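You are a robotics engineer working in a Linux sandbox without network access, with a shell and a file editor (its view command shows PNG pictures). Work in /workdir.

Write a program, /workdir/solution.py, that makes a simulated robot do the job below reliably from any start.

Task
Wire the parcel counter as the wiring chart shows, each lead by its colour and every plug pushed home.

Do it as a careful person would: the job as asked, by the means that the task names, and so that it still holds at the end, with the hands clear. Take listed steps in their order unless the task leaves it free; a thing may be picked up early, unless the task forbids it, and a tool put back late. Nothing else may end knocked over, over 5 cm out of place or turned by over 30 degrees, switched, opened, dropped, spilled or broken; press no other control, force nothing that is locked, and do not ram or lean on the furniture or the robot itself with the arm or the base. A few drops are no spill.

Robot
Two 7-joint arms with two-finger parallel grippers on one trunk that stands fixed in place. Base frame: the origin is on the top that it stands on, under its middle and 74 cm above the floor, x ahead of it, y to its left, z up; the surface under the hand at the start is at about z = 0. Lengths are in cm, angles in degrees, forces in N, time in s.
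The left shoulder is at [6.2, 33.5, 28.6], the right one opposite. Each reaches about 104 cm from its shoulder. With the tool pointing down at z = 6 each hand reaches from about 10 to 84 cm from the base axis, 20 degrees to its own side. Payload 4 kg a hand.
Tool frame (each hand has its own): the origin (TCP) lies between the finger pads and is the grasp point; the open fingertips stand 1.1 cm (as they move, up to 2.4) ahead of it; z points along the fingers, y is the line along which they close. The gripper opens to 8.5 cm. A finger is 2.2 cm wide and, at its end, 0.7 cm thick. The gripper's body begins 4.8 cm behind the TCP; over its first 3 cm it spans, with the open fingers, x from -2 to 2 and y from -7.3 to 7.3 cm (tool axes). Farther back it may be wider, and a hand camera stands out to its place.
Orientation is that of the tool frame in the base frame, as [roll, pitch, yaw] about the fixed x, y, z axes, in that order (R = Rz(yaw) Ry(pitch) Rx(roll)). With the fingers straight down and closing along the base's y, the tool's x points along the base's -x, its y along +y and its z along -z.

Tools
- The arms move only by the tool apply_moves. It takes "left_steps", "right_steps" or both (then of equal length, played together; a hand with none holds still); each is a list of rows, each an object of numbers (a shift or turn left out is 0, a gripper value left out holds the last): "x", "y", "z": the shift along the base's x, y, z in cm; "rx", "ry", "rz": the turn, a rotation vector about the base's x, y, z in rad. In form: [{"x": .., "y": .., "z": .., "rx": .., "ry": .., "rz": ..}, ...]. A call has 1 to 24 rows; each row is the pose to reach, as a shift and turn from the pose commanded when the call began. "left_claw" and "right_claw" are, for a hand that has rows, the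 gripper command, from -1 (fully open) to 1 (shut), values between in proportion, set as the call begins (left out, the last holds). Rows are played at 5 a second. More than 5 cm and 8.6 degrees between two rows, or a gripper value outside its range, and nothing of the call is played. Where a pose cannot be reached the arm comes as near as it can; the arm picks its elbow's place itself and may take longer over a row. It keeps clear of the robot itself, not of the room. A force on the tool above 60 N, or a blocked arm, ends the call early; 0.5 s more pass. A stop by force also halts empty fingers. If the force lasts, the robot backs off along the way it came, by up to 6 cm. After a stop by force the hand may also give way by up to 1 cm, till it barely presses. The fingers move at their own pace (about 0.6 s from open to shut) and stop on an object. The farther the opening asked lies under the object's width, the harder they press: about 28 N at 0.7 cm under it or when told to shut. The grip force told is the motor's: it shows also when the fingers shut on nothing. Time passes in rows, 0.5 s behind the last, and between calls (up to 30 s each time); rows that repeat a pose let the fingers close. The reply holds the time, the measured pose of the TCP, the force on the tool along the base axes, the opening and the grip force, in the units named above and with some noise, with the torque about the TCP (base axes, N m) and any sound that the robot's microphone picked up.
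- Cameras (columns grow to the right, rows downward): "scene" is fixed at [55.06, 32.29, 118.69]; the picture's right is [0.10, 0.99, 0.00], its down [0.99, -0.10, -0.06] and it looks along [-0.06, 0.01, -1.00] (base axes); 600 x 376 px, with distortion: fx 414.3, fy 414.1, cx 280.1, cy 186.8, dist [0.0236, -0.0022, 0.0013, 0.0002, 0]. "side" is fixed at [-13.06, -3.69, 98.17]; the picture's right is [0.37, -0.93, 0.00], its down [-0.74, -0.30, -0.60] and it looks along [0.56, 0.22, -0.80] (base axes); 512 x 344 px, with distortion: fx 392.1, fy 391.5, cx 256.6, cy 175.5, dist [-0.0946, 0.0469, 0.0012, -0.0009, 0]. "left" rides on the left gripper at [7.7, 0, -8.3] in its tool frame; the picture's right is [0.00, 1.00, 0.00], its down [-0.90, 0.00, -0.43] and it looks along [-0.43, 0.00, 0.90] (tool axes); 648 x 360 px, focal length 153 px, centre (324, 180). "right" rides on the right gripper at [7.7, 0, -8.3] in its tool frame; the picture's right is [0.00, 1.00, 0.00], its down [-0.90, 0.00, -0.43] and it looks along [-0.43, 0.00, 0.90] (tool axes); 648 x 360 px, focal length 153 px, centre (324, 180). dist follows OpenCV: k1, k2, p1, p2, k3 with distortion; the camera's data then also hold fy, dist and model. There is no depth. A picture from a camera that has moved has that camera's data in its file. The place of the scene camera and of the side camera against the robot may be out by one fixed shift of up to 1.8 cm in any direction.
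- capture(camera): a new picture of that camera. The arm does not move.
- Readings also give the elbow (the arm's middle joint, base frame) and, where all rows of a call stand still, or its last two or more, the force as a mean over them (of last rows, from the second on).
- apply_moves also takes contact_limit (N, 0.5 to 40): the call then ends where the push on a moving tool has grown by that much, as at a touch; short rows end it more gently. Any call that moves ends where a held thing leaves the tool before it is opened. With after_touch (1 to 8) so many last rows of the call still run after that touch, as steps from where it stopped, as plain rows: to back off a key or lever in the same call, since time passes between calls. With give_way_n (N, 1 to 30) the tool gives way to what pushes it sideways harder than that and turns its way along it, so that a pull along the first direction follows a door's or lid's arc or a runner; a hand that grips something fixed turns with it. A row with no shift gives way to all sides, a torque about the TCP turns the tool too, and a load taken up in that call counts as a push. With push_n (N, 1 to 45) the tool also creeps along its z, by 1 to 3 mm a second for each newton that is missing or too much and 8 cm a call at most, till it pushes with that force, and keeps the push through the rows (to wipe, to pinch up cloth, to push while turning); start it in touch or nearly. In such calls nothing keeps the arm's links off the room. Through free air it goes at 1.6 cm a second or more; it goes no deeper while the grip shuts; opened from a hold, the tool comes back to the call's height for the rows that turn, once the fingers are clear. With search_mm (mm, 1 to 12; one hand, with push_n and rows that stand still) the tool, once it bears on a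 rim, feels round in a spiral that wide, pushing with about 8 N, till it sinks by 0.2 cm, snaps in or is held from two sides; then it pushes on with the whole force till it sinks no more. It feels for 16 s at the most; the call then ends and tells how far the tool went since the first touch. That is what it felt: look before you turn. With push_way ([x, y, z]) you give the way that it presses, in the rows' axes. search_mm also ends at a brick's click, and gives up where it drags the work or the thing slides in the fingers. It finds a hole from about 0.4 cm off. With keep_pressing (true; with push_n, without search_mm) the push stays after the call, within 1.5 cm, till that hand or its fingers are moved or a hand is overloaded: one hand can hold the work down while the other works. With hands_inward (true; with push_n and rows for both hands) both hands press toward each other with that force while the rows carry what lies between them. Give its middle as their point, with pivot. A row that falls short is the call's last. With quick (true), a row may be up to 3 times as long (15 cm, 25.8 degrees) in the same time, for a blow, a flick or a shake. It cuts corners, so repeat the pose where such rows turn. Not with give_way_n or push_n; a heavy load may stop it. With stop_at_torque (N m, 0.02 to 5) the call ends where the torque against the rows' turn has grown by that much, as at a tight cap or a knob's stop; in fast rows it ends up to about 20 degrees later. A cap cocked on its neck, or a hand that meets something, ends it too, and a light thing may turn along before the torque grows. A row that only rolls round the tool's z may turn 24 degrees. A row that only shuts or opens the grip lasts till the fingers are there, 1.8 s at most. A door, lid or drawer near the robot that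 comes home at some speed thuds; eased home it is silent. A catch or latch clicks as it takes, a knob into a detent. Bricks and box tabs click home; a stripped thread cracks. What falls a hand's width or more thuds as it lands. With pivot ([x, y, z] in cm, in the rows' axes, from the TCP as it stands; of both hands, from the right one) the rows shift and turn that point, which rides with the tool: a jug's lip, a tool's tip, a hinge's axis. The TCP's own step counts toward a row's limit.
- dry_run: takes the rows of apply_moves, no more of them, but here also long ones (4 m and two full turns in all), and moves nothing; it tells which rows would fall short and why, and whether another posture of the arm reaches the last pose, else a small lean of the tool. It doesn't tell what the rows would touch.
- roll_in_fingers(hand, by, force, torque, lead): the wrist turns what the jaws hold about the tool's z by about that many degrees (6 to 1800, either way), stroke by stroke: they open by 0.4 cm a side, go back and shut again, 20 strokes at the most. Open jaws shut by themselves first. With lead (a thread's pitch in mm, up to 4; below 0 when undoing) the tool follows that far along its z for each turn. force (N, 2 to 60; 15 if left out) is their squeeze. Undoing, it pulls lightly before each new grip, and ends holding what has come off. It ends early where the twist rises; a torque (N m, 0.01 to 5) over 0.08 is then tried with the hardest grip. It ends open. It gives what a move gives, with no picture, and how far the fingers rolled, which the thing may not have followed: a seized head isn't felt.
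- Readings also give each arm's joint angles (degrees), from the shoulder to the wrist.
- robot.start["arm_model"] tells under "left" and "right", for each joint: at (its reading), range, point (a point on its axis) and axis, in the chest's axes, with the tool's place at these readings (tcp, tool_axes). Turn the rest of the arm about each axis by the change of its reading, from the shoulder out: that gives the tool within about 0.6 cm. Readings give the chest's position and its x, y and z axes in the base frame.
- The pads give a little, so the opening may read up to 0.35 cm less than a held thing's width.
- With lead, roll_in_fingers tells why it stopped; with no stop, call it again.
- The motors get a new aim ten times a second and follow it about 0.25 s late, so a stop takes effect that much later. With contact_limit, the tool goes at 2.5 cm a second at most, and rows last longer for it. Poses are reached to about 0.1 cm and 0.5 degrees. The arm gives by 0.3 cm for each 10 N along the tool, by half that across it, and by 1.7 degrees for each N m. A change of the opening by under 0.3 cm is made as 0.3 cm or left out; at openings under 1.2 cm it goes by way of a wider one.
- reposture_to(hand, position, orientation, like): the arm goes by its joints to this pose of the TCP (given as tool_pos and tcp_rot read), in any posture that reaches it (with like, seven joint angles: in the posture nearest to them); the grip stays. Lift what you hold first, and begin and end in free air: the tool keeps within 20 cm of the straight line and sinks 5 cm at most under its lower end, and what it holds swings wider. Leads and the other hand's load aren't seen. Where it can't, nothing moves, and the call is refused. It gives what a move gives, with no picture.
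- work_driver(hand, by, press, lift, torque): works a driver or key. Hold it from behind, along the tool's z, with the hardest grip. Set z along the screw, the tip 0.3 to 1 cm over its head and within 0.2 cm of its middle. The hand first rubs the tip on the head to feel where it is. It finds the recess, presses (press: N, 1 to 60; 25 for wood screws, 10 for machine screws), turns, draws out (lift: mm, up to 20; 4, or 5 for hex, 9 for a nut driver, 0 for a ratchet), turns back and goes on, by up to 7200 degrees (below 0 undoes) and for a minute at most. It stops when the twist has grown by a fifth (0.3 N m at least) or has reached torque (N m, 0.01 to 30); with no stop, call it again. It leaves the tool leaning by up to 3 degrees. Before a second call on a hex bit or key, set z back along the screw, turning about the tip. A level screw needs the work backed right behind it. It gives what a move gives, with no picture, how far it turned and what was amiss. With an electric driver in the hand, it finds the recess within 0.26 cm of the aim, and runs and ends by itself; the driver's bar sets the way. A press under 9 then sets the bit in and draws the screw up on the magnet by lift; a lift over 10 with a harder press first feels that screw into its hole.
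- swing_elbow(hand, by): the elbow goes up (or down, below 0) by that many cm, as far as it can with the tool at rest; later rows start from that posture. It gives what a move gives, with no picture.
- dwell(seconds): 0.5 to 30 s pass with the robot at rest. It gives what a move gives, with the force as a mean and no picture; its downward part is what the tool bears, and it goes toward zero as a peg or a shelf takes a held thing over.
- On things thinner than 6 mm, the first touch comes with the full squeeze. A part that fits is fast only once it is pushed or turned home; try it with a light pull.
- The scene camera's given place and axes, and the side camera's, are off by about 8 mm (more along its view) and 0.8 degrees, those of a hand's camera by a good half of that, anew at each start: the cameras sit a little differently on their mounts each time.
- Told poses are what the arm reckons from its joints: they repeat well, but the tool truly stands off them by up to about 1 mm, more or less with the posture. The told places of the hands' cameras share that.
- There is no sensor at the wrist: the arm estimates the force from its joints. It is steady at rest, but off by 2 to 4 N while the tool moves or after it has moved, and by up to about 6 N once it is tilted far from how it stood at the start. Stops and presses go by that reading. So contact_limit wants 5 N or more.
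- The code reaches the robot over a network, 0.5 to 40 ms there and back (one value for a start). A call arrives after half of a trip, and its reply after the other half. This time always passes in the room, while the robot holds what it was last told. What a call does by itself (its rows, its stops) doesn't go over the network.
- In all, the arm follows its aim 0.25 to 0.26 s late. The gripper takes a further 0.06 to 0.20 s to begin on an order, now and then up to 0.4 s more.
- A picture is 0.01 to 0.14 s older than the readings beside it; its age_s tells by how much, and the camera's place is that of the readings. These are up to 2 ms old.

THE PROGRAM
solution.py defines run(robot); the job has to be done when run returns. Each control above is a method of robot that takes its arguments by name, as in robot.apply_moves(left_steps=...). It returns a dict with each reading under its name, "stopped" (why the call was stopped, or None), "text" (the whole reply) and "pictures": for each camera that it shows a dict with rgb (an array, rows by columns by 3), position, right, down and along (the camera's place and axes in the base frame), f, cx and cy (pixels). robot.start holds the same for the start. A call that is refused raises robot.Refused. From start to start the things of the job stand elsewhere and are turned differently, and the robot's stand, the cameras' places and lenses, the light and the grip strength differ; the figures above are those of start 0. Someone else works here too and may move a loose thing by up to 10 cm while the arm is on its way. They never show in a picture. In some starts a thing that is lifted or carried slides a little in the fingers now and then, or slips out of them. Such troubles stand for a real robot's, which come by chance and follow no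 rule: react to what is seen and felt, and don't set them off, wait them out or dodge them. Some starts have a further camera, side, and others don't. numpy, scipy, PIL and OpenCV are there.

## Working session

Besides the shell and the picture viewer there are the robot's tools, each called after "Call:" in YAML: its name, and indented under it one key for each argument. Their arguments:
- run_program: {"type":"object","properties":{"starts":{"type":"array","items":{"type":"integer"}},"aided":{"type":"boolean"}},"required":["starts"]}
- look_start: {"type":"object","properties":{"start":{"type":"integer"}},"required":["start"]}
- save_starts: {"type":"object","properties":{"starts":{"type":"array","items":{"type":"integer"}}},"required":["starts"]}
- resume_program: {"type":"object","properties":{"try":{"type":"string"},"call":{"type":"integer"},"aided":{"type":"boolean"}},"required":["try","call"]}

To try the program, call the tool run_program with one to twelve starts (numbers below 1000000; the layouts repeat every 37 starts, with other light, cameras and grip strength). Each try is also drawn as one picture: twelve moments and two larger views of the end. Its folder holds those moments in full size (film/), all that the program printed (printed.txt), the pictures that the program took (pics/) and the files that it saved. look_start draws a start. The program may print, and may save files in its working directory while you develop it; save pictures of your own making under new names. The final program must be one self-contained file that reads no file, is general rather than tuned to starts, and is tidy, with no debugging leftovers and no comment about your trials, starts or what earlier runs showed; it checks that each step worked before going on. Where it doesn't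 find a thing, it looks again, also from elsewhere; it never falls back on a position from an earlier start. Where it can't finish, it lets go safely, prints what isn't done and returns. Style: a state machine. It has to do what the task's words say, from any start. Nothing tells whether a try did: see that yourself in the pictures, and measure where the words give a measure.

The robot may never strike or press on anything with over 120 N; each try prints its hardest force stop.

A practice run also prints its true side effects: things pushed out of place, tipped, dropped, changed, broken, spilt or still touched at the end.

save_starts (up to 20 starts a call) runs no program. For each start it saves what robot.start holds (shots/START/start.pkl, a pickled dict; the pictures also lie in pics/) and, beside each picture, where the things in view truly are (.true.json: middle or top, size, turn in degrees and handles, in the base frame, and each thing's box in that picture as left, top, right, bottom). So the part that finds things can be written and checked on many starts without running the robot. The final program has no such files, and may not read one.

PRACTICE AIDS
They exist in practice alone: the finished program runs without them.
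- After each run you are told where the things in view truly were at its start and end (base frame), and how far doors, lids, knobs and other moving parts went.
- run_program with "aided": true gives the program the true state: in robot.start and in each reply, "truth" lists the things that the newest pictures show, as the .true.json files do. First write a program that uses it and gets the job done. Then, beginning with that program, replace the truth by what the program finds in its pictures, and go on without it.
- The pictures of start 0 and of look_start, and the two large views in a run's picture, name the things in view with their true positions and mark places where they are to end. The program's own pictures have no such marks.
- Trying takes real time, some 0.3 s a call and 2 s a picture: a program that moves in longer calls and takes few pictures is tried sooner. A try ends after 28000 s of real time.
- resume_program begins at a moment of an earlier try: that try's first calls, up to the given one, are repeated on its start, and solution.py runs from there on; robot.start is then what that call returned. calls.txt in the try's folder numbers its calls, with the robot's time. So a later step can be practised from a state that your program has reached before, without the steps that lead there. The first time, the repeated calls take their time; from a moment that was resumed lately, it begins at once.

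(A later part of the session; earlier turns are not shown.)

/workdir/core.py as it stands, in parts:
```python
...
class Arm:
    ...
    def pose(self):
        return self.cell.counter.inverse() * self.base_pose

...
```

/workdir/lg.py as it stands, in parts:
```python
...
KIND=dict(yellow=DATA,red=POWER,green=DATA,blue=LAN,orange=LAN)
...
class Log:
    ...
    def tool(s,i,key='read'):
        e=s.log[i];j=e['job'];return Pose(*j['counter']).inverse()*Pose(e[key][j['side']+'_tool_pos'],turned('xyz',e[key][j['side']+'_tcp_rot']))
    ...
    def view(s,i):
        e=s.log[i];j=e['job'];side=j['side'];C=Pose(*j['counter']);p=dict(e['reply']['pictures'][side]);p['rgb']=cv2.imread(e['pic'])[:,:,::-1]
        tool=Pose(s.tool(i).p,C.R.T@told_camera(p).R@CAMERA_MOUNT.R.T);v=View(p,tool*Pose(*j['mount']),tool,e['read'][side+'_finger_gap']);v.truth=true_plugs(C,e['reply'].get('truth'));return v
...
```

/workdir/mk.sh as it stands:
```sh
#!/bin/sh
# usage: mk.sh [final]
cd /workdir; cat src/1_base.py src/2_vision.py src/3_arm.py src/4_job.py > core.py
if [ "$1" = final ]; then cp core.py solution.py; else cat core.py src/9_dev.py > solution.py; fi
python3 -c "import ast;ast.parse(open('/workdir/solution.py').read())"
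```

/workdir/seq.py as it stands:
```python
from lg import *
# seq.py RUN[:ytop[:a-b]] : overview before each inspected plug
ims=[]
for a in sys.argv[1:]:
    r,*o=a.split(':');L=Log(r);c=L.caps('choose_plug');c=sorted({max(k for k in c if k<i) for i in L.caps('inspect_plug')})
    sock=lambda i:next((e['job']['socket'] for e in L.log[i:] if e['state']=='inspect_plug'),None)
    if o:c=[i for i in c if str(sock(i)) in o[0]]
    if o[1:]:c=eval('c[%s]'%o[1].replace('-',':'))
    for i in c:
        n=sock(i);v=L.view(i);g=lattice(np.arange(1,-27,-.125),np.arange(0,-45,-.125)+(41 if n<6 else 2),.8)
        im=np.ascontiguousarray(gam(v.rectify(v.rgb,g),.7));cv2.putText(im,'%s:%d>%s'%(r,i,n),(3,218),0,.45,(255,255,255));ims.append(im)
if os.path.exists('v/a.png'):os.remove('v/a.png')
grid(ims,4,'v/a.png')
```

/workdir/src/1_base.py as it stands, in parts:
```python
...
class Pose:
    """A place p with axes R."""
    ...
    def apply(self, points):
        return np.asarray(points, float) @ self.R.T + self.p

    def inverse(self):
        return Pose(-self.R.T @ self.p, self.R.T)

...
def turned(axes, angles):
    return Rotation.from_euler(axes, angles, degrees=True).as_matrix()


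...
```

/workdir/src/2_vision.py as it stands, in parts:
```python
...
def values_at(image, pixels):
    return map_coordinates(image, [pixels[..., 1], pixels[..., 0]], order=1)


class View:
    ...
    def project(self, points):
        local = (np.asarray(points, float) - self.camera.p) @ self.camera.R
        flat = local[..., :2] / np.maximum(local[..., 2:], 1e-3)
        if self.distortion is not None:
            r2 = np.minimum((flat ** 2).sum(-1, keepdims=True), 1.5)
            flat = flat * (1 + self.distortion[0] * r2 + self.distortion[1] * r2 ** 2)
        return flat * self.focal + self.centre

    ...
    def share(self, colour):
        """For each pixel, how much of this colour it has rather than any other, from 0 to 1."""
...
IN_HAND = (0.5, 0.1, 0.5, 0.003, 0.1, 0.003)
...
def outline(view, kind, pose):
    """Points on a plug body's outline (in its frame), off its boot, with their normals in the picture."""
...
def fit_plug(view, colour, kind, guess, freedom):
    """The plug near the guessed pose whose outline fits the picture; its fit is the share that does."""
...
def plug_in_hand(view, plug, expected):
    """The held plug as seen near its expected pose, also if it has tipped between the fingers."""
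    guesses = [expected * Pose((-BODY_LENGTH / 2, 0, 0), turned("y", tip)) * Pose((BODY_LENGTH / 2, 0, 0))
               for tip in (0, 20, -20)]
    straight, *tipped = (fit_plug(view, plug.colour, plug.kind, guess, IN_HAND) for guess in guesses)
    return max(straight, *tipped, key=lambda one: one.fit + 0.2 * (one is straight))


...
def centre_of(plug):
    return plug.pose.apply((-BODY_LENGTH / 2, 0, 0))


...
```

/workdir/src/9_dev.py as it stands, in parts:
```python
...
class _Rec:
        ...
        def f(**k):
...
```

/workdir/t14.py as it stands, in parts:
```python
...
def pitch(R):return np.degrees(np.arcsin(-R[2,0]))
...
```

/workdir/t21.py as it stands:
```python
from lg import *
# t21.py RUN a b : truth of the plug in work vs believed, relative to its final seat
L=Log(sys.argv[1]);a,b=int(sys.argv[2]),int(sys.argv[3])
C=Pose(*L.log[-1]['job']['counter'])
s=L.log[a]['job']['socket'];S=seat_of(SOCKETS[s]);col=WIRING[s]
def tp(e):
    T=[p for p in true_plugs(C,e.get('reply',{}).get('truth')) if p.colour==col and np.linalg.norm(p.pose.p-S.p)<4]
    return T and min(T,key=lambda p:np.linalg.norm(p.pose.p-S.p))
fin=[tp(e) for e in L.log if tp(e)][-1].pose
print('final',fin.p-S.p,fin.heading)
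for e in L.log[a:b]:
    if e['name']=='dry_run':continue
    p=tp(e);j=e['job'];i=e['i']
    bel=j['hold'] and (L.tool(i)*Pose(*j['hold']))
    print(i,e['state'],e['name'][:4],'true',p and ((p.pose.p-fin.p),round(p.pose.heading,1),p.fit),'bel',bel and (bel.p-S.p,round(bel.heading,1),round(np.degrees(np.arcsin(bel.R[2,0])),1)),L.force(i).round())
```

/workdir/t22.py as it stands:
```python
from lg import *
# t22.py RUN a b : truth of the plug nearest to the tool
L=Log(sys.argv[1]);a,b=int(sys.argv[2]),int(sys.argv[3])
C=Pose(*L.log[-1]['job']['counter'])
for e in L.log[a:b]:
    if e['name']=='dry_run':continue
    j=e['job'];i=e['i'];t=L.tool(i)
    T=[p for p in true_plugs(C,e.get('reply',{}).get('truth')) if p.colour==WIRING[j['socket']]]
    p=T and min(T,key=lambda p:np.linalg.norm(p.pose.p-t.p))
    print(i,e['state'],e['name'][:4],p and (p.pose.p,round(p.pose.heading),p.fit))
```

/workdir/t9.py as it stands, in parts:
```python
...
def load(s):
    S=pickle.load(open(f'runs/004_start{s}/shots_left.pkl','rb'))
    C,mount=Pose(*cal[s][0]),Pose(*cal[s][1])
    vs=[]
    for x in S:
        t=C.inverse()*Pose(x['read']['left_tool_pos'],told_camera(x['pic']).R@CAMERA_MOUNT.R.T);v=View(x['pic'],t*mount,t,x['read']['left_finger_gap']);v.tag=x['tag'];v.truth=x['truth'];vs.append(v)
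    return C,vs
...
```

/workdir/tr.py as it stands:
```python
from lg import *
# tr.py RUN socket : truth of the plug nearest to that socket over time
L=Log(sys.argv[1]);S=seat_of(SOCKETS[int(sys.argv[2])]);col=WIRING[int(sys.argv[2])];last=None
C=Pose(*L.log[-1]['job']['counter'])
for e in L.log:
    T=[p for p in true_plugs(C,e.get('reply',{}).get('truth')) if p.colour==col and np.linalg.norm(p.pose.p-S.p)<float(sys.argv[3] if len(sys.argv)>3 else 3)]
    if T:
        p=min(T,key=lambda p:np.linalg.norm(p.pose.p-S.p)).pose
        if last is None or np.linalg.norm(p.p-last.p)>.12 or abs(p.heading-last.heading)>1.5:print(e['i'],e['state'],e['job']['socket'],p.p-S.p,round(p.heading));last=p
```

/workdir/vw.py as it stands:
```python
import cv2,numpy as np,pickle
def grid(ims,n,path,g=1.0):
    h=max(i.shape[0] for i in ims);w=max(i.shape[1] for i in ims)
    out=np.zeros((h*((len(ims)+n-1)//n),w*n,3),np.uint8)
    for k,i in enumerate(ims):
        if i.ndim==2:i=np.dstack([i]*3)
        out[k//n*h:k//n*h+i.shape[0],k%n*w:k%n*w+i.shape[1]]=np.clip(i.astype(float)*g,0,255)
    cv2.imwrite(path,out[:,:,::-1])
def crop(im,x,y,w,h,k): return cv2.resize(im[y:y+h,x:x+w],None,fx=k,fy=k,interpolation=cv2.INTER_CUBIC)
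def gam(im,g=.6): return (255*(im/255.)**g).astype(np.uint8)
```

```bash
cd /workdir && python3 lg.py 013_70 186 312 | grep -v 'check_socket' | cut -c1-190; python3 tr.py 013_70 3 12; python3 seq.py 013_70:012345
```

```text
187 l choose_plug 3 apply {'left_steps': 5, 'left_claw': 0.29} [-8.09 14.52 20.03] h0 F [ 0.  0. -1.] 2.99   
188 l choose_plug 3 captu {}
190 l inspect_plug 4 apply {'left_steps': 9, 'left_claw': 0.48} [-14.97   9.32   7.97] h-44 F [ 1.  1. -0.] 2.21   
191 l inspect_plug 4 captu {}
193 l plan_grip 4 apply {'left_steps': 2} [-15.07   9.55   6.82] h-45 F [ 1.  0. -1.] 2.21   
194 l grip_plug 4 apply {'left_steps': 8, 'contact_limit': 9} [-15.03   9.54   2.82] h-45 F [0. 0. 1.] 2.21   
195 l grip_plug 4 apply {'left_steps': 4, 'left_claw': 1.0} [-15.     9.51   2.79] h-44 F [ 0. -0.  0.] 1.27   
196 l shift_plug 4 apply {'left_steps': 12} [-14.16  -0.46   7.68] h-0 F [1. 1. 0.] 1.27   ['heard: pop']
197 l lay_down 4 apply {'left_steps': 8, 'contact_limit': 6} [-14.13  -0.44   2.97] h-0 F [-0.  0. -0.] 1.27   
198 l let_go 4 apply {'left_steps': 4, 'left_claw': 0.48} [-14.16  -0.47   3.  ] h-0 F [-0. -0. -0.] 2.21   
199 l let_go 4 apply {'left_steps': 6} [-14.23  -0.51   8.58] h-0 F [0. 1. 0.] 2.21   
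225 l choose_plug 1 apply {'left_steps': 5, 'left_claw': 0.29} [-8.01 14.55 20.01] h0 F [ 1. -1. -1.] 2.99   
226 l choose_plug 1 captu {}
228 l inspect_plug 2 apply {'left_steps': 7, 'left_claw': 0.36} [-9.71  2.43  8.  ] h-30 F [0. 1. 1.] 2.68   
229 l inspect_plug 2 captu {}
231 l plan_grip 2 apply {'left_steps': 2} [-10.29   2.87   6.69] h-29 F [ 1. -0. -1.] 2.68   
232 l grip_plug 2 apply {'left_steps': 9, 'contact_limit': 9} [-10.29   2.84   2.63] h-29 F [-0. -0.  0.] 2.68   
233 l grip_plug 2 apply {'left_steps': 4, 'left_claw': 1.0} [-10.28   2.84   2.64] h-29 F [ 0. -0.  1.] 1.79   
234 l grip_plug 2 captu {}
235 l carry_plug 2 apply {'left_steps': 15} [-4.48 16.65  4.71] h-0 F [-1.  1. -1.] 1.79   
236 l aim_plug 2 captu {}
237 l aim_plug 2 apply {'left_steps': 4} [-3.51 16.64  5.06] h-0 F [-1.  1.  0.] 1.79   
238 l push_plug 2 apply {'left_steps': 11, 'contact_limit': 28.62} [-2.38 16.74  5.09] h0 F [-15.  -5.   5.] 1.79   
239 l push_plug 2 apply {'left_steps': 4, 'contact_limit': 11.19} [-1.98 16.78  5.08] h0 F [-16.  -5.   5.] 1.79   ['heard: snap']
240 l let_go 2 apply {'left_steps': 4, 'left_claw': 0.36} [-2.03 16.72  5.07] h0 F [ 0. -0. -1.] 2.68   
241 l let_go 2 apply {'left_steps': 6} [-2.29 16.73 10.57] h0 F [-0.  1. -2.] 2.68   
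244 l choose_plug 2 apply {'left_steps': 4, 'left_claw': 0.29} [-8.02 14.52 19.99] h0 F [-0. -0. -2.] 2.99   
245 l choose_plug 2 captu {}
247 l inspect_plug 3 apply {'left_steps': 7, 'left_claw': 0.36} [-4.03  5.8   7.95] h29 F [ 0.  1. -1.] 2.68   
248 l inspect_plug 3 captu {}
250 l plan_grip 3 apply {'left_steps': 3} [-2.66  5.68  6.73] h27 F [ 0.  0. -0.] 2.68   
251 l grip_plug 3 apply {'left_steps': 8, 'contact_limit': 9} [-2.72  5.63  3.58] h27 F [-0. -1. -0.] 2.73 stopped in row 8 (left hand): the force on the tool changed by as much as was asked
252 l let_go 3 apply {'left_steps': 4, 'left_claw': 0.36} [-2.71  5.65  3.61] h27 F [-1. -1. -1.] 2.68   
253 l let_go 3 apply {'left_steps': 6} [-3.12  5.54  9.14] h27 F [-0. -0. -0.] 2.68   
255 l choose_plug 3 apply {'left_steps': 6, 'left_claw': 0.29} [-7.98 14.67 20.09] h0 F [-0.  1. -0.] 2.99   
256 l choose_plug 3 captu {}
258 l inspect_plug 3 apply {'left_steps': 7, 'left_claw': 0.36} [-4.    5.89  8.03] h30 F [ 1.  1. -1.] 2.68   
259 l inspect_plug 3 captu {}
261 l plan_grip 3 apply {'left_steps': 3} [-2.65  5.84  6.79] h28 F [-0.  2. -0.] 2.68   
262 l grip_plug 3 apply {'left_steps': 9, 'contact_limit': 9} [-2.66  5.83  3.69] h28 F [-0.  0.  0.] 2.68 stopped in row 9 (left hand): the force on the tool changed by as much as was asked
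263 l let_go 3 apply {'left_steps': 4, 'left_claw': 0.36} [-2.62  5.87  3.75] h28 F [-3. -1.  1.] 2.68   
264 l let_go 3 apply {'left_steps': 6} [-3.02  5.65  9.25] h28 F [0. 1. 0.] 2.68   
266 l choose_plug 3 apply {'left_steps': 6, 'left_claw': 0.29} [-8.01 14.67 20.03] h0 F [ 0.  0. -0.] 2.99   
267 l choose_plug 3 captu {}
269 l inspect_plug 3 apply {'left_steps': 7, 'left_claw': 0.36} [-3.94  5.85  7.97] h30 F [-1. -0. -0.] 2.68   
270 l inspect_plug 3 captu {}
272 l plan_grip 3 apply {'left_steps': 2} [-3.    5.47  6.61] h29 F [1. 1. 1.] 2.68   
273 l grip_plug 3 apply {'left_steps': 9, 'contact_limit': 9} [-2.95  5.53  3.91] h29 F [1. 1. 0.] 2.68 stopped in row 9 (left hand): the force on the tool changed by as much as was asked; t
274 l let_go 3 apply {'left_steps': 4, 'left_claw': 0.36} [-2.98  5.48  3.9 ] h29 F [ 0.  0. -0.] 2.68   
275 l let_go 3 apply {'left_steps': 6} [-3.01  5.39  9.37] h29 F [ 0.  1. -1.] 2.68   
277 l choose_plug 3 apply {'left_steps': 6, 'left_claw': 0.29} [-8.12 14.51 20.05] h-0 F [-1.  0. -1.] 2.99   
278 l choose_plug 3 apply {'left_steps': 2} [-7.99 14.6  19.9 ] h0 F [-1. -1. -1.] 2.99   
279 l choose_plug 3 captu {}
281 l inspect_plug 3 apply {'left_steps': 7, 'left_claw': 0.36} [-3.94  5.85  7.96] h29 F [ 0.  1. -0.] 2.68   
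282 l inspect_plug 3 captu {}
284 l choose_plug 3 apply {'left_steps': 7, 'left_claw': 0.29} [-8.02 14.67 19.94] h-0 F [ 1.  0. -1.] 2.99   
285 l choose_plug 3 captu {}
287 l inspect_plug 3 apply {'left_steps': 7, 'left_claw': 0.36} [-3.97  5.86  7.93] h28 F [2. 1. 0.] 2.68   
288 l inspect_plug 3 captu {}
290 l plan_grip 3 apply {'left_steps': 3} [-2.62  5.74  6.64] h28 F [0. 1. 0.] 2.68   
291 l grip_plug 3 apply {'left_steps': 8, 'contact_limit': 9} [-2.55  5.77  3.74] h28 F [0. 0. 1.] 2.73 stopped in row 8 (left hand): the force on the tool changed by as much as was asked; t
292 l let_go 3 apply {'left_steps': 4, 'left_claw': 0.36} [-2.56  5.75  3.75] h28 F [0. 1. 1.] 2.68   
293 l let_go 3 apply {'left_steps': 6} [-3.02  5.47  9.23] h28 F [ 1.  0. -1.] 2.68   
295 l choose_plug 3 apply {'left_steps': 6, 'left_claw': 0.29} [-8.1  14.55 19.96] h-0 F [ 0.  0. -0.] 2.99   
296 l choose_plug 3 captu {}
298 l inspect_plug 3 apply {'left_steps': 7, 'left_claw': 0.36} [-4.09  5.8   8.  ] h29 F [-0. -1. -1.] 2.68   
299 l inspect_plug 3 captu {}
301 l plan_grip 3 apply {'left_steps': 4} [-2.92  5.54  6.82] h29 F [ 0.  0. -0.] 2.68   
302 l grip_plug 3 apply {'left_steps': 9, 'contact_limit': 9} [-2.99  5.53  2.85] h29 F [1. 1. 1.] 2.68   
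303 l grip_plug 3 apply {'left_steps': 4, 'left_claw': 1.0} [-3.    5.52  2.84] h29 F [1. 1. 1.] 1.79   
304 l grip_plug 3 captu {}
305 l carry_plug 3 apply {'left_steps': 15} [-4.78  7.71  4.88] h0 F [1. 0. 1.] 1.79   
306 l aim_plug 3 captu {}
307 l aim_plug 3 apply {'left_steps': 4} [-3.75  7.74  5.25] h0 F [-0.  1.  0.] 1.79   
308 l push_plug 3 apply {'left_steps': 11, 'contact_limit': 29.23} [-2.6   7.85  5.28] h-0 F [-17.  -4.   6.] 1.79   
309 l push_plug 3 apply {'left_steps': 4, 'contact_limit': 12.05} [-2.17  7.86  5.29] h0 F [-19.  -4.   6.] 1.79   ['heard: snap']
310 l let_go 3 apply {'left_steps': 4, 'left_claw': 0.36} [-2.21  7.76  5.3 ] h0 F [0. 1. 1.] 2.68   
311 l let_go 3 apply {'left_steps': 6} [-3.19  7.7  10.67] h0 F [-0. -1. -0.] 2.68   
178 carry_plug 3 [-2.37 -0.03 -0.3 ] 0
180 aim_plug 3 [-1.38 -0.03  0.  ] 0
181 push_plug 3 [-0.32  0.04  0.  ] 0
182 push_plug 3 [0.11 0.04 0.  ] 0
196 shift_plug 4 [-2.3  -1.82 -1.5 ] 38
197 lay_down 4 [-0.92 -1.2  -2.3 ] 23
198 let_go 4 [-0.98 -1.07 -2.4 ] 29
199 let_go 4 [-1.11 -1.23 -2.4 ] 28
235 carry_plug 2 [-0.91 -1.14 -2.4 ] 29
305 carry_plug 3 [-2.51 -0.03 -0.4 ] 0
307 aim_plug 3 [-1.38 -0.03  0.  ] 0
308 push_plug 3 [-0.32  0.04  0.  ] 0
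309 push_plug 3 [0.11 0.04 0.  ] 0
```

View /workdir/v/a.png

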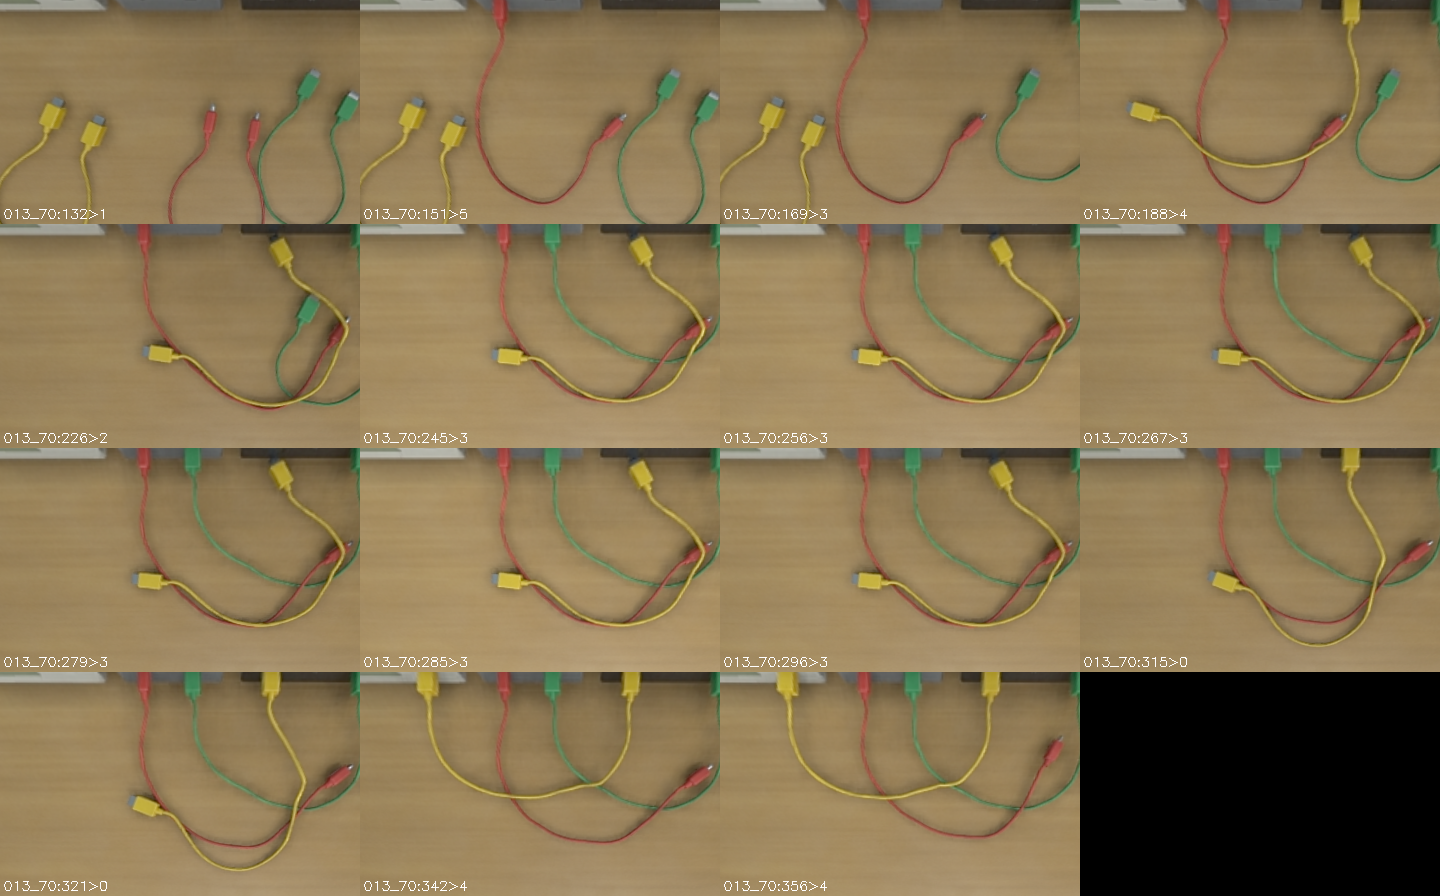

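```bash
cd /workdir && python3 - <<'EOF'
import pickle
A=pickle.load(open('v/pitch.pkl','rb'))
for a in A:
    if a[7]>=89 and (abs(a[6])>6.5 or a[4]<.7):print(*a)
EOF
python3 t22.py 013_39 176 192; python3 tr.py 013_57 1 30 | tail -8; ls runs/013_start57 runs/013_start57/film
```

```text
012_40 62 aim orange 0.98 0.1 -7.2 90
012_52 90 aim blue 0.99 0.0 -7.1 90
012_60 288 gri yellow 0.87 -0.2 -34.9 90
012_60 290 aim yellow 0.88 -0.2 -9.0 90
012_61 228 aim red 1.0 0.1 7.8 98
012_66 60 aim orange 1.0 0.0 -8.2 90
012_68 252 gri yellow 0.52 -0.1 -0.8 90
012_68 255 aim yellow 0.86 0.4 -8.7 91
013_38 260 gri yellow 0.52 -0.1 -2.1 90
013_38 262 aim yellow 0.56 0.0 0.0 90
013_40 62 aim orange 0.99 0.1 -7.1 90
013_56 143 aim red 1.0 -0.1 8.4 91
013_57 308 aim yellow 0.82 -0.2 -18.2 90
176 plan_grip appl (array([-10.75, -15.91,   0.7 ]), 10, 90)
177 plan_grip appl (array([-10.75, -15.91,   0.7 ]), 10, 90)
178 grip_plug appl (array([-10.68, -15.84,   0.8 ]), 10, 87)
179 grip_plug appl (array([-10.61, -15.89,   0.7 ]), 11, 88)
180 grip_plug capt (array([-10.61, -15.89,   0.7 ]), 11, 88)
181 carry_plug appl (array([ -2.81, -17.21,   2.3 ]), 1, 77)
182 aim_plug capt (array([ -2.81, -17.21,   2.3 ]), 1, 77)
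183 aim_plug appl (array([ -1.89, -17.28,   2.7 ]), 1, 77)
184 push_plug appl (array([ -1.18, -17.3 ,   2.6 ]), 0, 75)
185 draw_back appl (array([ -1.18, -17.3 ,   2.6 ]), 0, 75)
186 draw_back appl (array([ -2.81, -17.37,   2.4 ]), 0, 77)
187 aim_plug capt (array([ -2.81, -17.37,   2.4 ]), 0, 77)
188 aim_plug appl (array([ -1.82, -17.23,   2.7 ]), 0, 77)
189 push_plug appl (array([ -1.25, -17.22,   2.6 ]), 0, 76)
190 draw_back appl (array([ -1.25, -17.22,   2.6 ]), 0, 76)
191 draw_back appl (array([ -2.31, -17.3 ,   2.5 ]), 0, 78)
189 shift_plug 2 [-9.42 -2.26 -2.2 ] 115
190 lay_down 2 [-10.41  -3.97  -2.3 ] -149
222 grip_plug 1 [-10.49  -3.88  -2.3 ] -150
224 carry_plug 1 [-5.08 -0.04 -0.7 ] 180
225 carry_plug 1 [-5.08  0.1  -0.3 ] 180
227 aim_plug 1 [-4.02  0.03 -0.1 ] 180
228 push_plug 1 [-3.03  0.03  0.  ] 180
229 push_plug 1 [-2.61  0.03  0.  ] 180
runs/013_start57:
calls.txt
film
film.png
log.pkl
pics
printed.txt
solution.py

runs/013_start57/film:
00_0s.png
01_25s.png
02_47s.png
03_72s.png
04_96s.png
05_121s.png
06_165s.png
07_209s.png
08_259s.png
09_320s.png
10_400s.png
11_478s.png
```

```bash
cd /workdir && cat vw.py; cat > t26.py <<'EOF'
from lg import *
ims=[]
for a in sys.argv[1:]:
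    r,i=a.split(':');i=int(i);L=Log(r);j=L.log[i]['job'];v=L.view(i);col=WIRING[j['socket']];exp=v.tool*Pose(*j['hold']);k=KIND[col]
    G=[exp * Pose((-1.4, 0, 0), turned("y", tip)) * Pose((1.4, 0, 0)) for tip in (0, 20, -20)]
    F=[fit_plug(v,col,k,g,IN_HAND) for g in G]
    print(a,'tilt',np.degrees(np.arccos(-v.tool.R[2,2])).round(),[(round(f.fit,2),round(np.degrees(np.arcsin(f.pose.R[2,0])))) for f in F],exp.inverse().apply(centre_of(F[0]))+(1.4,0,0))
    c=v.project(exp.apply((-1.4,0,0))).astype(int)-28;K=6
    im=cv2.resize(gam(v.rgb[c[1]:c[1]+56,c[0]:c[0]+56].astype(np.uint8),.75),None,fx=K,fy=K,interpolation=cv2.INTER_NEAREST)
    for P,cc in((exp,(255,255,255)),(plug_in_hand(v,F[0],exp).pose,(255,0,255))):
        for p in v.project(P.apply(outline(v,k,P)[0])):cv2.circle(im,tuple(((p-c+.5)*K).astype(int).tolist()),1,cc,-1)
    cv2.putText(im,a,(3,12),0,.45,(255,255,255));ims.append(im)
os.remove('v/a.png');grid(ims,4,'v/a.png')
EOF
python3 t26.py 012_60:288 012_60:290 013_57:308 012_68:255 013_39:182 012_66:60 012_52:90 013_57:245
```

```text
import cv2,numpy as np,pickle
def grid(ims,n,path,g=1.0):
    h=max(i.shape[0] for i in ims);w=max(i.shape[1] for i in ims)
    out=np.zeros((h*((len(ims)+n-1)//n),w*n,3),np.uint8)
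    for k,i in enumerate(ims):
        if i.ndim==2:i=np.dstack([i]*3)
        out[k//n*h:k//n*h+i.shape[0],k%n*w:k%n*w+i.shape[1]]=np.clip(i.astype(float)*g,0,255)
    cv2.imwrite(path,out[:,:,::-1])
def crop(im,x,y,w,h,k): return cv2.resize(im[y:y+h,x:x+w],None,fx=k,fy=k,interpolation=cv2.INTER_CUBIC)
def gam(im,g=.6): return (255*(im/255.)**g).astype(np.uint8)
012_60:288 tilt 36.0 [(np.float64(0.5), -3), (np.float64(0.87), -35), (np.float64(0.4), 16)] [ 0.28 -0.03 -0.07]
012_60:290 tilt 36.0 [(np.float64(0.48), 0), (np.float64(0.88), -9), (np.float64(0.37), 19)] [ 0.42 -0.03 -0.08]
013_57:308 tilt 36.0 [(np.float64(0.52), -2), (np.float64(0.82), -18), (np.float64(0.42), 18)] [ 0.27 -0.02 -0.07]
012_68:255 tilt 31.0 [(np.float64(0.47), 0), (np.float64(0.86), -9), (np.float64(0.38), 21)] [ 0.19 -0.05 -0.03]
013_39:182 tilt 7.0 [(np.float64(0.86), 6), (np.float64(0.85), 0), (np.float64(0.9), 13)] [-0.05 -0.05  0.16]
012_66:60 tilt 4.0 [(np.float64(1.0), -8), (np.float64(1.0), -11), (np.float64(0.95), 21)] [-0.03  0.    0.05]
012_52:90 tilt 8.0 [(np.float64(0.99), -7), (np.float64(0.99), -10), (np.float64(0.77), 25)] [-0.02 -0.01  0.11]
013_57:245 tilt 8.0 [(np.float64(0.99), -10), (np.float64(0.99), -10), (np.float64(0.99), -9)] [ 0.14 -0.02  0.07]
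```

View /workdir/v/a.png

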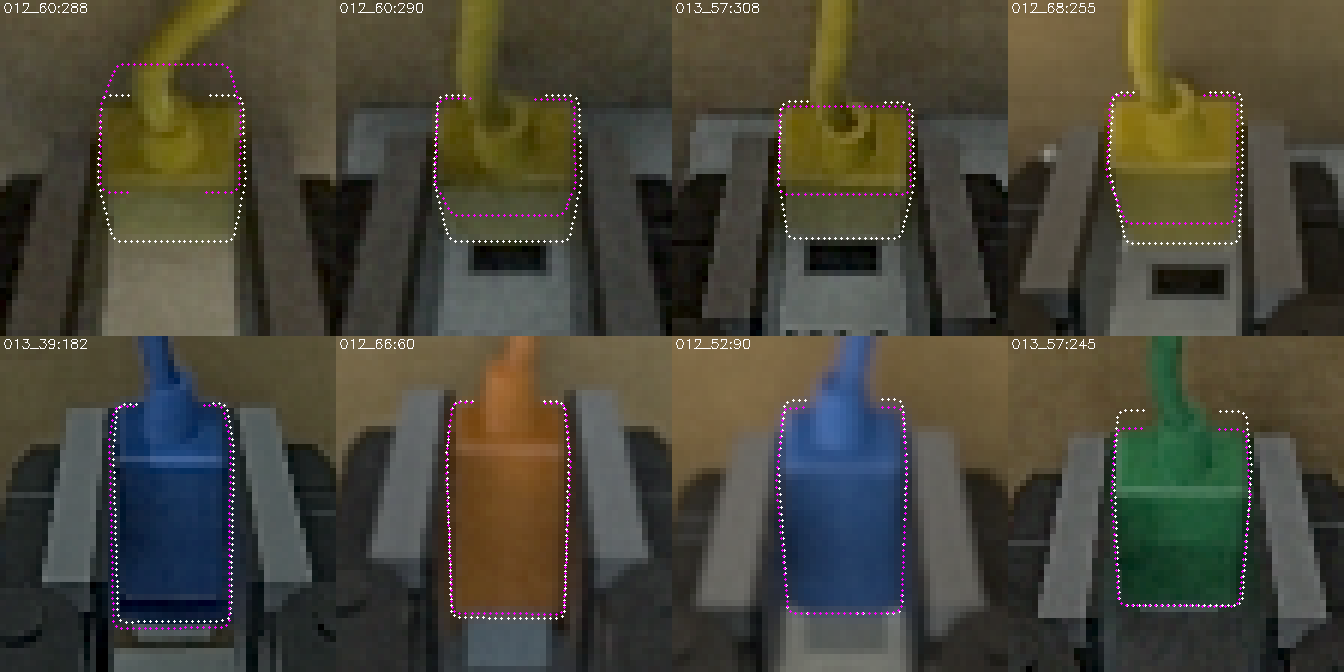

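```bash
cd /workdir && python3 t21.py 013_57 305 313; python3 - <<'EOF'
from lg import *
for a in ('012_60:288','012_60:290','013_57:308','012_68:255','013_38:262','012_68:252'):
    r,i=a.split(':');i=int(i);L=Log(r);j=L.log[i]['job'];v=L.view(i);exp=v.tool*Pose(*j['hold'])
    pts=[(-2.8,.6,0)]+[(x,0,.6) for x in(-2.3,-1.5,-.8,-.4,1.5)]
    px=v.project(exp.apply(pts));d=exp.inverse().apply(v.camera.p)-(-1.4,0,.6)
    print(a,round(np.degrees(np.arctan2(d[2],-d[0]))),values_at(v.share('yellow'),px),[tuple(int(values_at(v.rgb[...,c],p[None])[0]) for c in range(3)) for p in px])
EOF
```

```text
final [-0.03  0.02  0.  ] -0.008820717311976891
305 grip_plug capt true [] bel (array([-11.56,   0.7 ,  -2.4 ]), np.float64(99.0), np.float64(-0.1)) [ 1. -2.  2.]
306 carry_plug appl true [] bel (array([-4.04,  0.04,  2.45]), np.float64(-0.0), np.float64(-0.1)) [ 1. -4.  2.]
307 carry_plug appl true (array([-2.33, -0.07, -0.3 ]), np.float64(-0.0), 90) bel (array([-2.36,  0.02, -0.31]), np.float64(0.1), np.float64(-0.1)) [ 0. -3.  0.]
308 aim_plug capt true (array([-2.33, -0.07, -0.3 ]), np.float64(-0.0), 90) bel (array([-2.36,  0.02, -0.31]), np.float64(0.1), np.float64(-0.1)) [ 0. -3.  0.]
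309 aim_plug appl true (array([-1.34, -0.07, -0.1 ]), np.float64(-0.0), 90) bel (array([-1.44, -0.03, -0.08]), np.float64(0.1), np.float64(-0.1)) [-0. -2.  2.]
310 push_plug appl true (array([-0.35,  0.07,  0.1 ]), np.float64(-0.0), 89) bel (array([-0.42,  0.05,  0.08]), np.float64(0.0), np.float64(-0.9)) [-15. -10.   4.]
311 push_plug appl true (array([0.07, 0.07, 0.  ]), np.float64(-0.0), 89) bel (array([0.03, 0.03, 0.02]), np.float64(0.2), np.float64(-0.6)) [-1. -2.  2.]
312 let_go appl true (array([0., 0., 0.]), np.float64(-0.0), 90) bel None [ 0. -3. -0.]
012_60:288 15 [0.8  0.35 0.04 0.05 0.01 0.  ] [(66, 54, 6), (61, 60, 25), (71, 71, 39), (75, 74, 40), (81, 80, 47), (88, 82, 61)]
012_60:290 15 [0.79 0.1  0.   0.   0.   0.  ] [(59, 49, 5), (48, 51, 27), (53, 55, 32), (56, 59, 34), (60, 63, 41), (7, 11, 11)]
013_57:308 16 [0.84 0.22 0.   0.   0.   0.  ] [(78, 63, 8), (52, 52, 24), (57, 58, 35), (56, 57, 35), (59, 61, 44), (3, 6, 6)]
012_68:255 23 [0.82 0.54 0.4  0.31 0.23 0.  ] [(98, 77, 10), (75, 66, 23), (69, 63, 24), (77, 71, 30), (74, 69, 29), (10, 8, 2)]
013_38:262 17 [0.84 0.19 0.08 0.09 0.02 0.  ] [(62, 52, 3), (58, 56, 28), (54, 54, 29), (61, 59, 31), (63, 60, 37), (8, 7, 9)]
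012_68:252 23 [0.76 0.49 0.35 0.52 0.44 0.  ] [(86, 67, 3), (71, 62, 22), (76, 69, 28), (84, 76, 26), (120, 106, 41), (109, 91, 58)]
```

```bash
cd /workdir && cat ed.py rs.py mall.sh; cat mock.py; cp -r src v/src_013
```

```text
def sub(f,a,b):
    f='/workdir/src/'+{1:'1_base',2:'2_vision',3:'3_arm',4:'4_job',9:'9_dev'}[f]+'.py';s=open(f).read()
    assert s.count(a)==1,(s.count(a),a);open(f,'w').write(s.replace(a,b))
def span(f,a,z,b):
    f='/workdir/src/'+{1:'1_base',2:'2_vision',3:'3_arm',4:'4_job',9:'9_dev'}[f]+'.py';s=open(f).read()
    assert s.count(a)==1,(s.count(a),a);i=s.index(a);j=s.index(z,i+1);open(f,'w').write(s[:i]+b+s[j:])
# rs.py RUN i : build solution.py that resumes the job before log entry i (a state reached from next_step)
from lg import *
import os
L=Log(sys.argv[1]);i=int(sys.argv[2]);j=L.log[i]['job'];os.system('./mk.sh')
l=lambda x:[np.asarray(a).tolist() for a in x]
open('solution.py','a').write(f'''
def _RESUME(job):
    job.cell.counter=Pose(*{l(j['counter'])});job.surveyed=True;job.wiring=dict(zip(SOCKETS,{WIRING}))
    for a,m in zip(job.cell.arms,{[m and l(m) for m in j['mounts']]}):
        if m:a.mount,a.calibrated=Pose(*m),True
        if a.side=={j['side']!r}:job.arm=a
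    job.filled={{SOCKETS[k]:0.03 for k in {j['filled']}}};job.snapped=set(job.filled);job.audited=False
    job.locate_counter=job.next_step
    {sys.argv[3] if len(sys.argv)>3 else ''}
''')
print(''.join(open(L.dir+'/calls.txt').readlines()[i-2:i+2]),[e['name'] for e in L.log[i-2:i+2]])
cd /workdir;(python3 mock.py $(seq 0 18) > m1.txt & python3 mock.py $(seq 19 36) > m2.txt; wait); cat m1.txt m2.txt | python3 mf.py
import core,pickle,json,glob,time,sys,os,traceback
from core import *
np.set_printoptions(precision=2,suppress=True,linewidth=190)
KIND=dict(yellow=DATA,red=POWER,green=DATA,blue=LAN,orange=LAN)
NAMES=dict(y='yellow',r='red',g='green',b='blue',o='orange')
real_find=core.find_counter
def layout(s):
    f=f'shots/{s}/layout.pkl'
    d=pickle.load(open(f'shots/{s}/start.pkl','rb'))
    if not os.path.exists(f):
        C=real_find([View(p,told_camera(p)) for p in d['pictures'].values()]);P=[]
        for g in glob.glob(f'shots/{s}/pics/*.true.json'):
            for t in json.load(open(g))['things']:
                if t['name'].endswith(' plug'):
                    col=t['name'].split()[0];k=KIND[col];p=level(*t['centre'],t['yaw']+90)*Pose(((3.6+k.nose)/2-k.nose,0,0))
                    if all(np.linalg.norm(p.p-q[1])>.5 for q in P):P.append((col,p.p,p.R))
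        pickle.dump(((C.p,C.R),P),open(f,'wb'))
    C,P=pickle.load(open(f,'rb'))
    return d,Pose(*C),[[c,Pose(p,R)] for c,p,R in P]
class Mock:
    class Refused(Exception):pass
    def __init__(s,n):
        s.start,s.C,s.plugs=layout(n);s.r=dict(s.start);s.cell=Cell(s);s.arms={a.side:a for a in s.cell.arms};s.held={};s.t=0;s.n=Counter();s.ev=[];s.home=set();s.worst=[1,'']
        for i,c in enumerate(KIND):
            have=[p for k,p in s.plugs if k==c]
            if not have: have=[s.C*level(-10,34-17*i,KIND[c].height/2)];s.plugs.append([c,have[0]]);s.ev.append('synth')
            if len(have)==1:s.plugs.append([c,have[0]*Pose((0,-5.5,0))]);s.ev.append('synth')
    def set(s,side,q):
        pts,_,R=s.arms[side].forward(q);s.r=dict(s.r);s.r[side+'_joint angles']=q[0].tolist();s.r[side+'_tool_pos']=pts[0,-1].tolist();s.r[side+'_tcp_rot']=Rotation.from_matrix(R[0]).as_euler('xyz',degrees=True).tolist();s.cell.readings=s.r
        if side in s.held:i,h=s.held[side];s.plugs[i][1]=s.arms[side].pose*h
    def apply_moves(s,**k):
        s.n['move']+=1;side='left' if 'left_steps' in k else 'right';a=s.arms[side];p0=a.pose;rows=k[side+'_steps'];s.r['text']='';s.r['stopped']=None
        if not 1<=len(rows)<=24: raise s.Refused('rows %d'%len(rows))
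        if side+'_claw' in k:
            g=(1-k[side+'_claw'])*8.5/2
            if g>.5:s.held.pop(side,None)
            else:
                for i,(c,p) in enumerate(s.plugs):
                    if np.linalg.norm(p.apply((-1.5,0,0))-p0.apply((0,0,2)))<2.2:s.held[side]=(i,p0.inverse()*p);g=KIND[c].width
            s.r[side+'_finger_gap']=g
        last=p0
        for r in rows:
            p=Pose(p0.p+(r['x'],r['y'],r['z']),Rotation.from_rotvec((r['rx'],r['ry'],r['rz'])).as_matrix()@p0.R)
            d,w=last.way_to(p);last=p
            if np.linalg.norm(d)>5 or np.linalg.norm(w)>.15:raise s.Refused('long row')
            q,ok=a.solve(a.posture,p,5);lo,hi=a.model['range'].T
            if (q<lo).any() or (q>hi).any():w='LIM%s@'%(np.flatnonzero((q<lo)|(q>hi))+1)+'>'.join('%s'%f.name[:7] for f in traceback.extract_stack()[3:-2]);s.ev+=[w]*(s.ev[-1:]!=[w]);q=np.clip(q,lo,hi)
            o=a.pose;s.set(side,q);s.t+=.2
            if abs(s.r[side+'_finger_gap']-.8)<.01 and o.p[2]<3.5 and abs(a.pose.p[2]-o.p[2])<.05:
                for pl in s.plugs:
                    if np.linalg.norm(pl[1].apply((-1.4,0,0))-o.apply((0,0,2.4)))<4:pl[1]=pl[1].moved(*(a.pose.p-o.p)[:2]);s.ev+=['raked']*(s.ev[-1]!='raked')
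            if side in s.held and k.get('contact_limit',0)>20 and (s.C.inverse()*s.plugs[s.held[side][0]][1]).p[0]>0:s.r['text']='heard: snap';s.home.add(s.held[side][0]);s.r['stopped']='x';break
        s.t+=.5;return s.r
    def reposture_to(s,hand,position,orientation,like):
        s.n['rep']+=1;q,ok=s.arms[hand].solve(np.array([like]),Pose(position,turned('xyz',orientation)),9);s.set(hand,q);s.t+=2;return s.r
    def dry_run(s,**k):s.n['dry']+=1;return dict(text='')
    def capture(s,camera):
        s.n['pic']+=1;c=s.arms[camera].pose*CAMERA_MOUNT
        return dict(pictures={camera:dict(rgb=np.tile(WOOD,(360,648,1)),position=c.p,right=c.R[:,0],down=c.R[:,1],along=c.R[:,2],f=153,cx=324,cy=180)})
def test(n,verbose=False):
    m=Mock(n);Ci=m.C.inverse()
    core.find_counter=lambda v:m.C;core.mount_error=lambda *a:Pose();core.counter_error=lambda v:(m.ev.append('sv%d'%len(v)),Pose())[1]
    core.chart_colours=lambda v:dict(zip(SOCKETS,[NAMES[c] for c in 'yrgyrgbboo']))
    def vis(v,p):
        px=v.project(p.p);return 0<px[0]<647 and 0<px[1]<359 and abs(p.p[1]-v.camera.p[1])<1.2*v.camera.p[2]
    core.loose_plugs=lambda v,c,k,f:[Plug(c,k,Ci*p,1) for i,(cc,p) in enumerate(m.plugs) if cc==c and i not in m.home and vis(v,Ci*p) and values_at(v.unhidden(),v.project((Ci*p).apply((-1.4,0,0)))[None])[0]>0]
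    def fp(v,c,k,g,f):
        p=min([Ci*p for cc,p in m.plugs if cc==c],key=lambda p:np.linalg.norm(p.p-g.p));return Plug(c,k,p,float(np.linalg.norm(p.p-g.p)<1))
    core.fit_plug=fp
    core.View.share=lambda s,c:np.zeros((360,648),np.float32)
    core.print=lambda *a:m.ev.append(' '.join(map(str,a)))
    if not hasattr(Arm,'_begin'):Arm._begin=Arm.begin
    def begin(a,plan,gap=None):
        st=[f.name for f in traceback.extract_stack() if f.name in vars(Job) or f.name=='park'][-1]
        if verbose or plan.ease<.5 or plan.postures or (st=='go_over' and plan.option):m.ev.append('%s:%s%s o%d e%.2f%s'%(a.side[0].upper(),st[:6],SOCKETS.index(job.socket) if job.socket else '',plan.option,plan.ease,'*'*bool(plan.postures)))
        a._begin(plan,gap)
    Arm.begin=begin
    t0=time.time();job=Job(m)
    try:job.run()
    except Exception:m.ev.append(traceback.format_exc()[-700:])
    print(n,m.C.p[:2].round(),round(m.C.heading),dict(m.n),'t%.0f cpu%.0f'%(m.t,time.time()-t0),' | '.join(m.ev)[:None if verbose else 900],flush=True)
if __name__=='__main__':
    for n in sys.argv[1:]:test(int(n.strip('v')),'v' in n)
```

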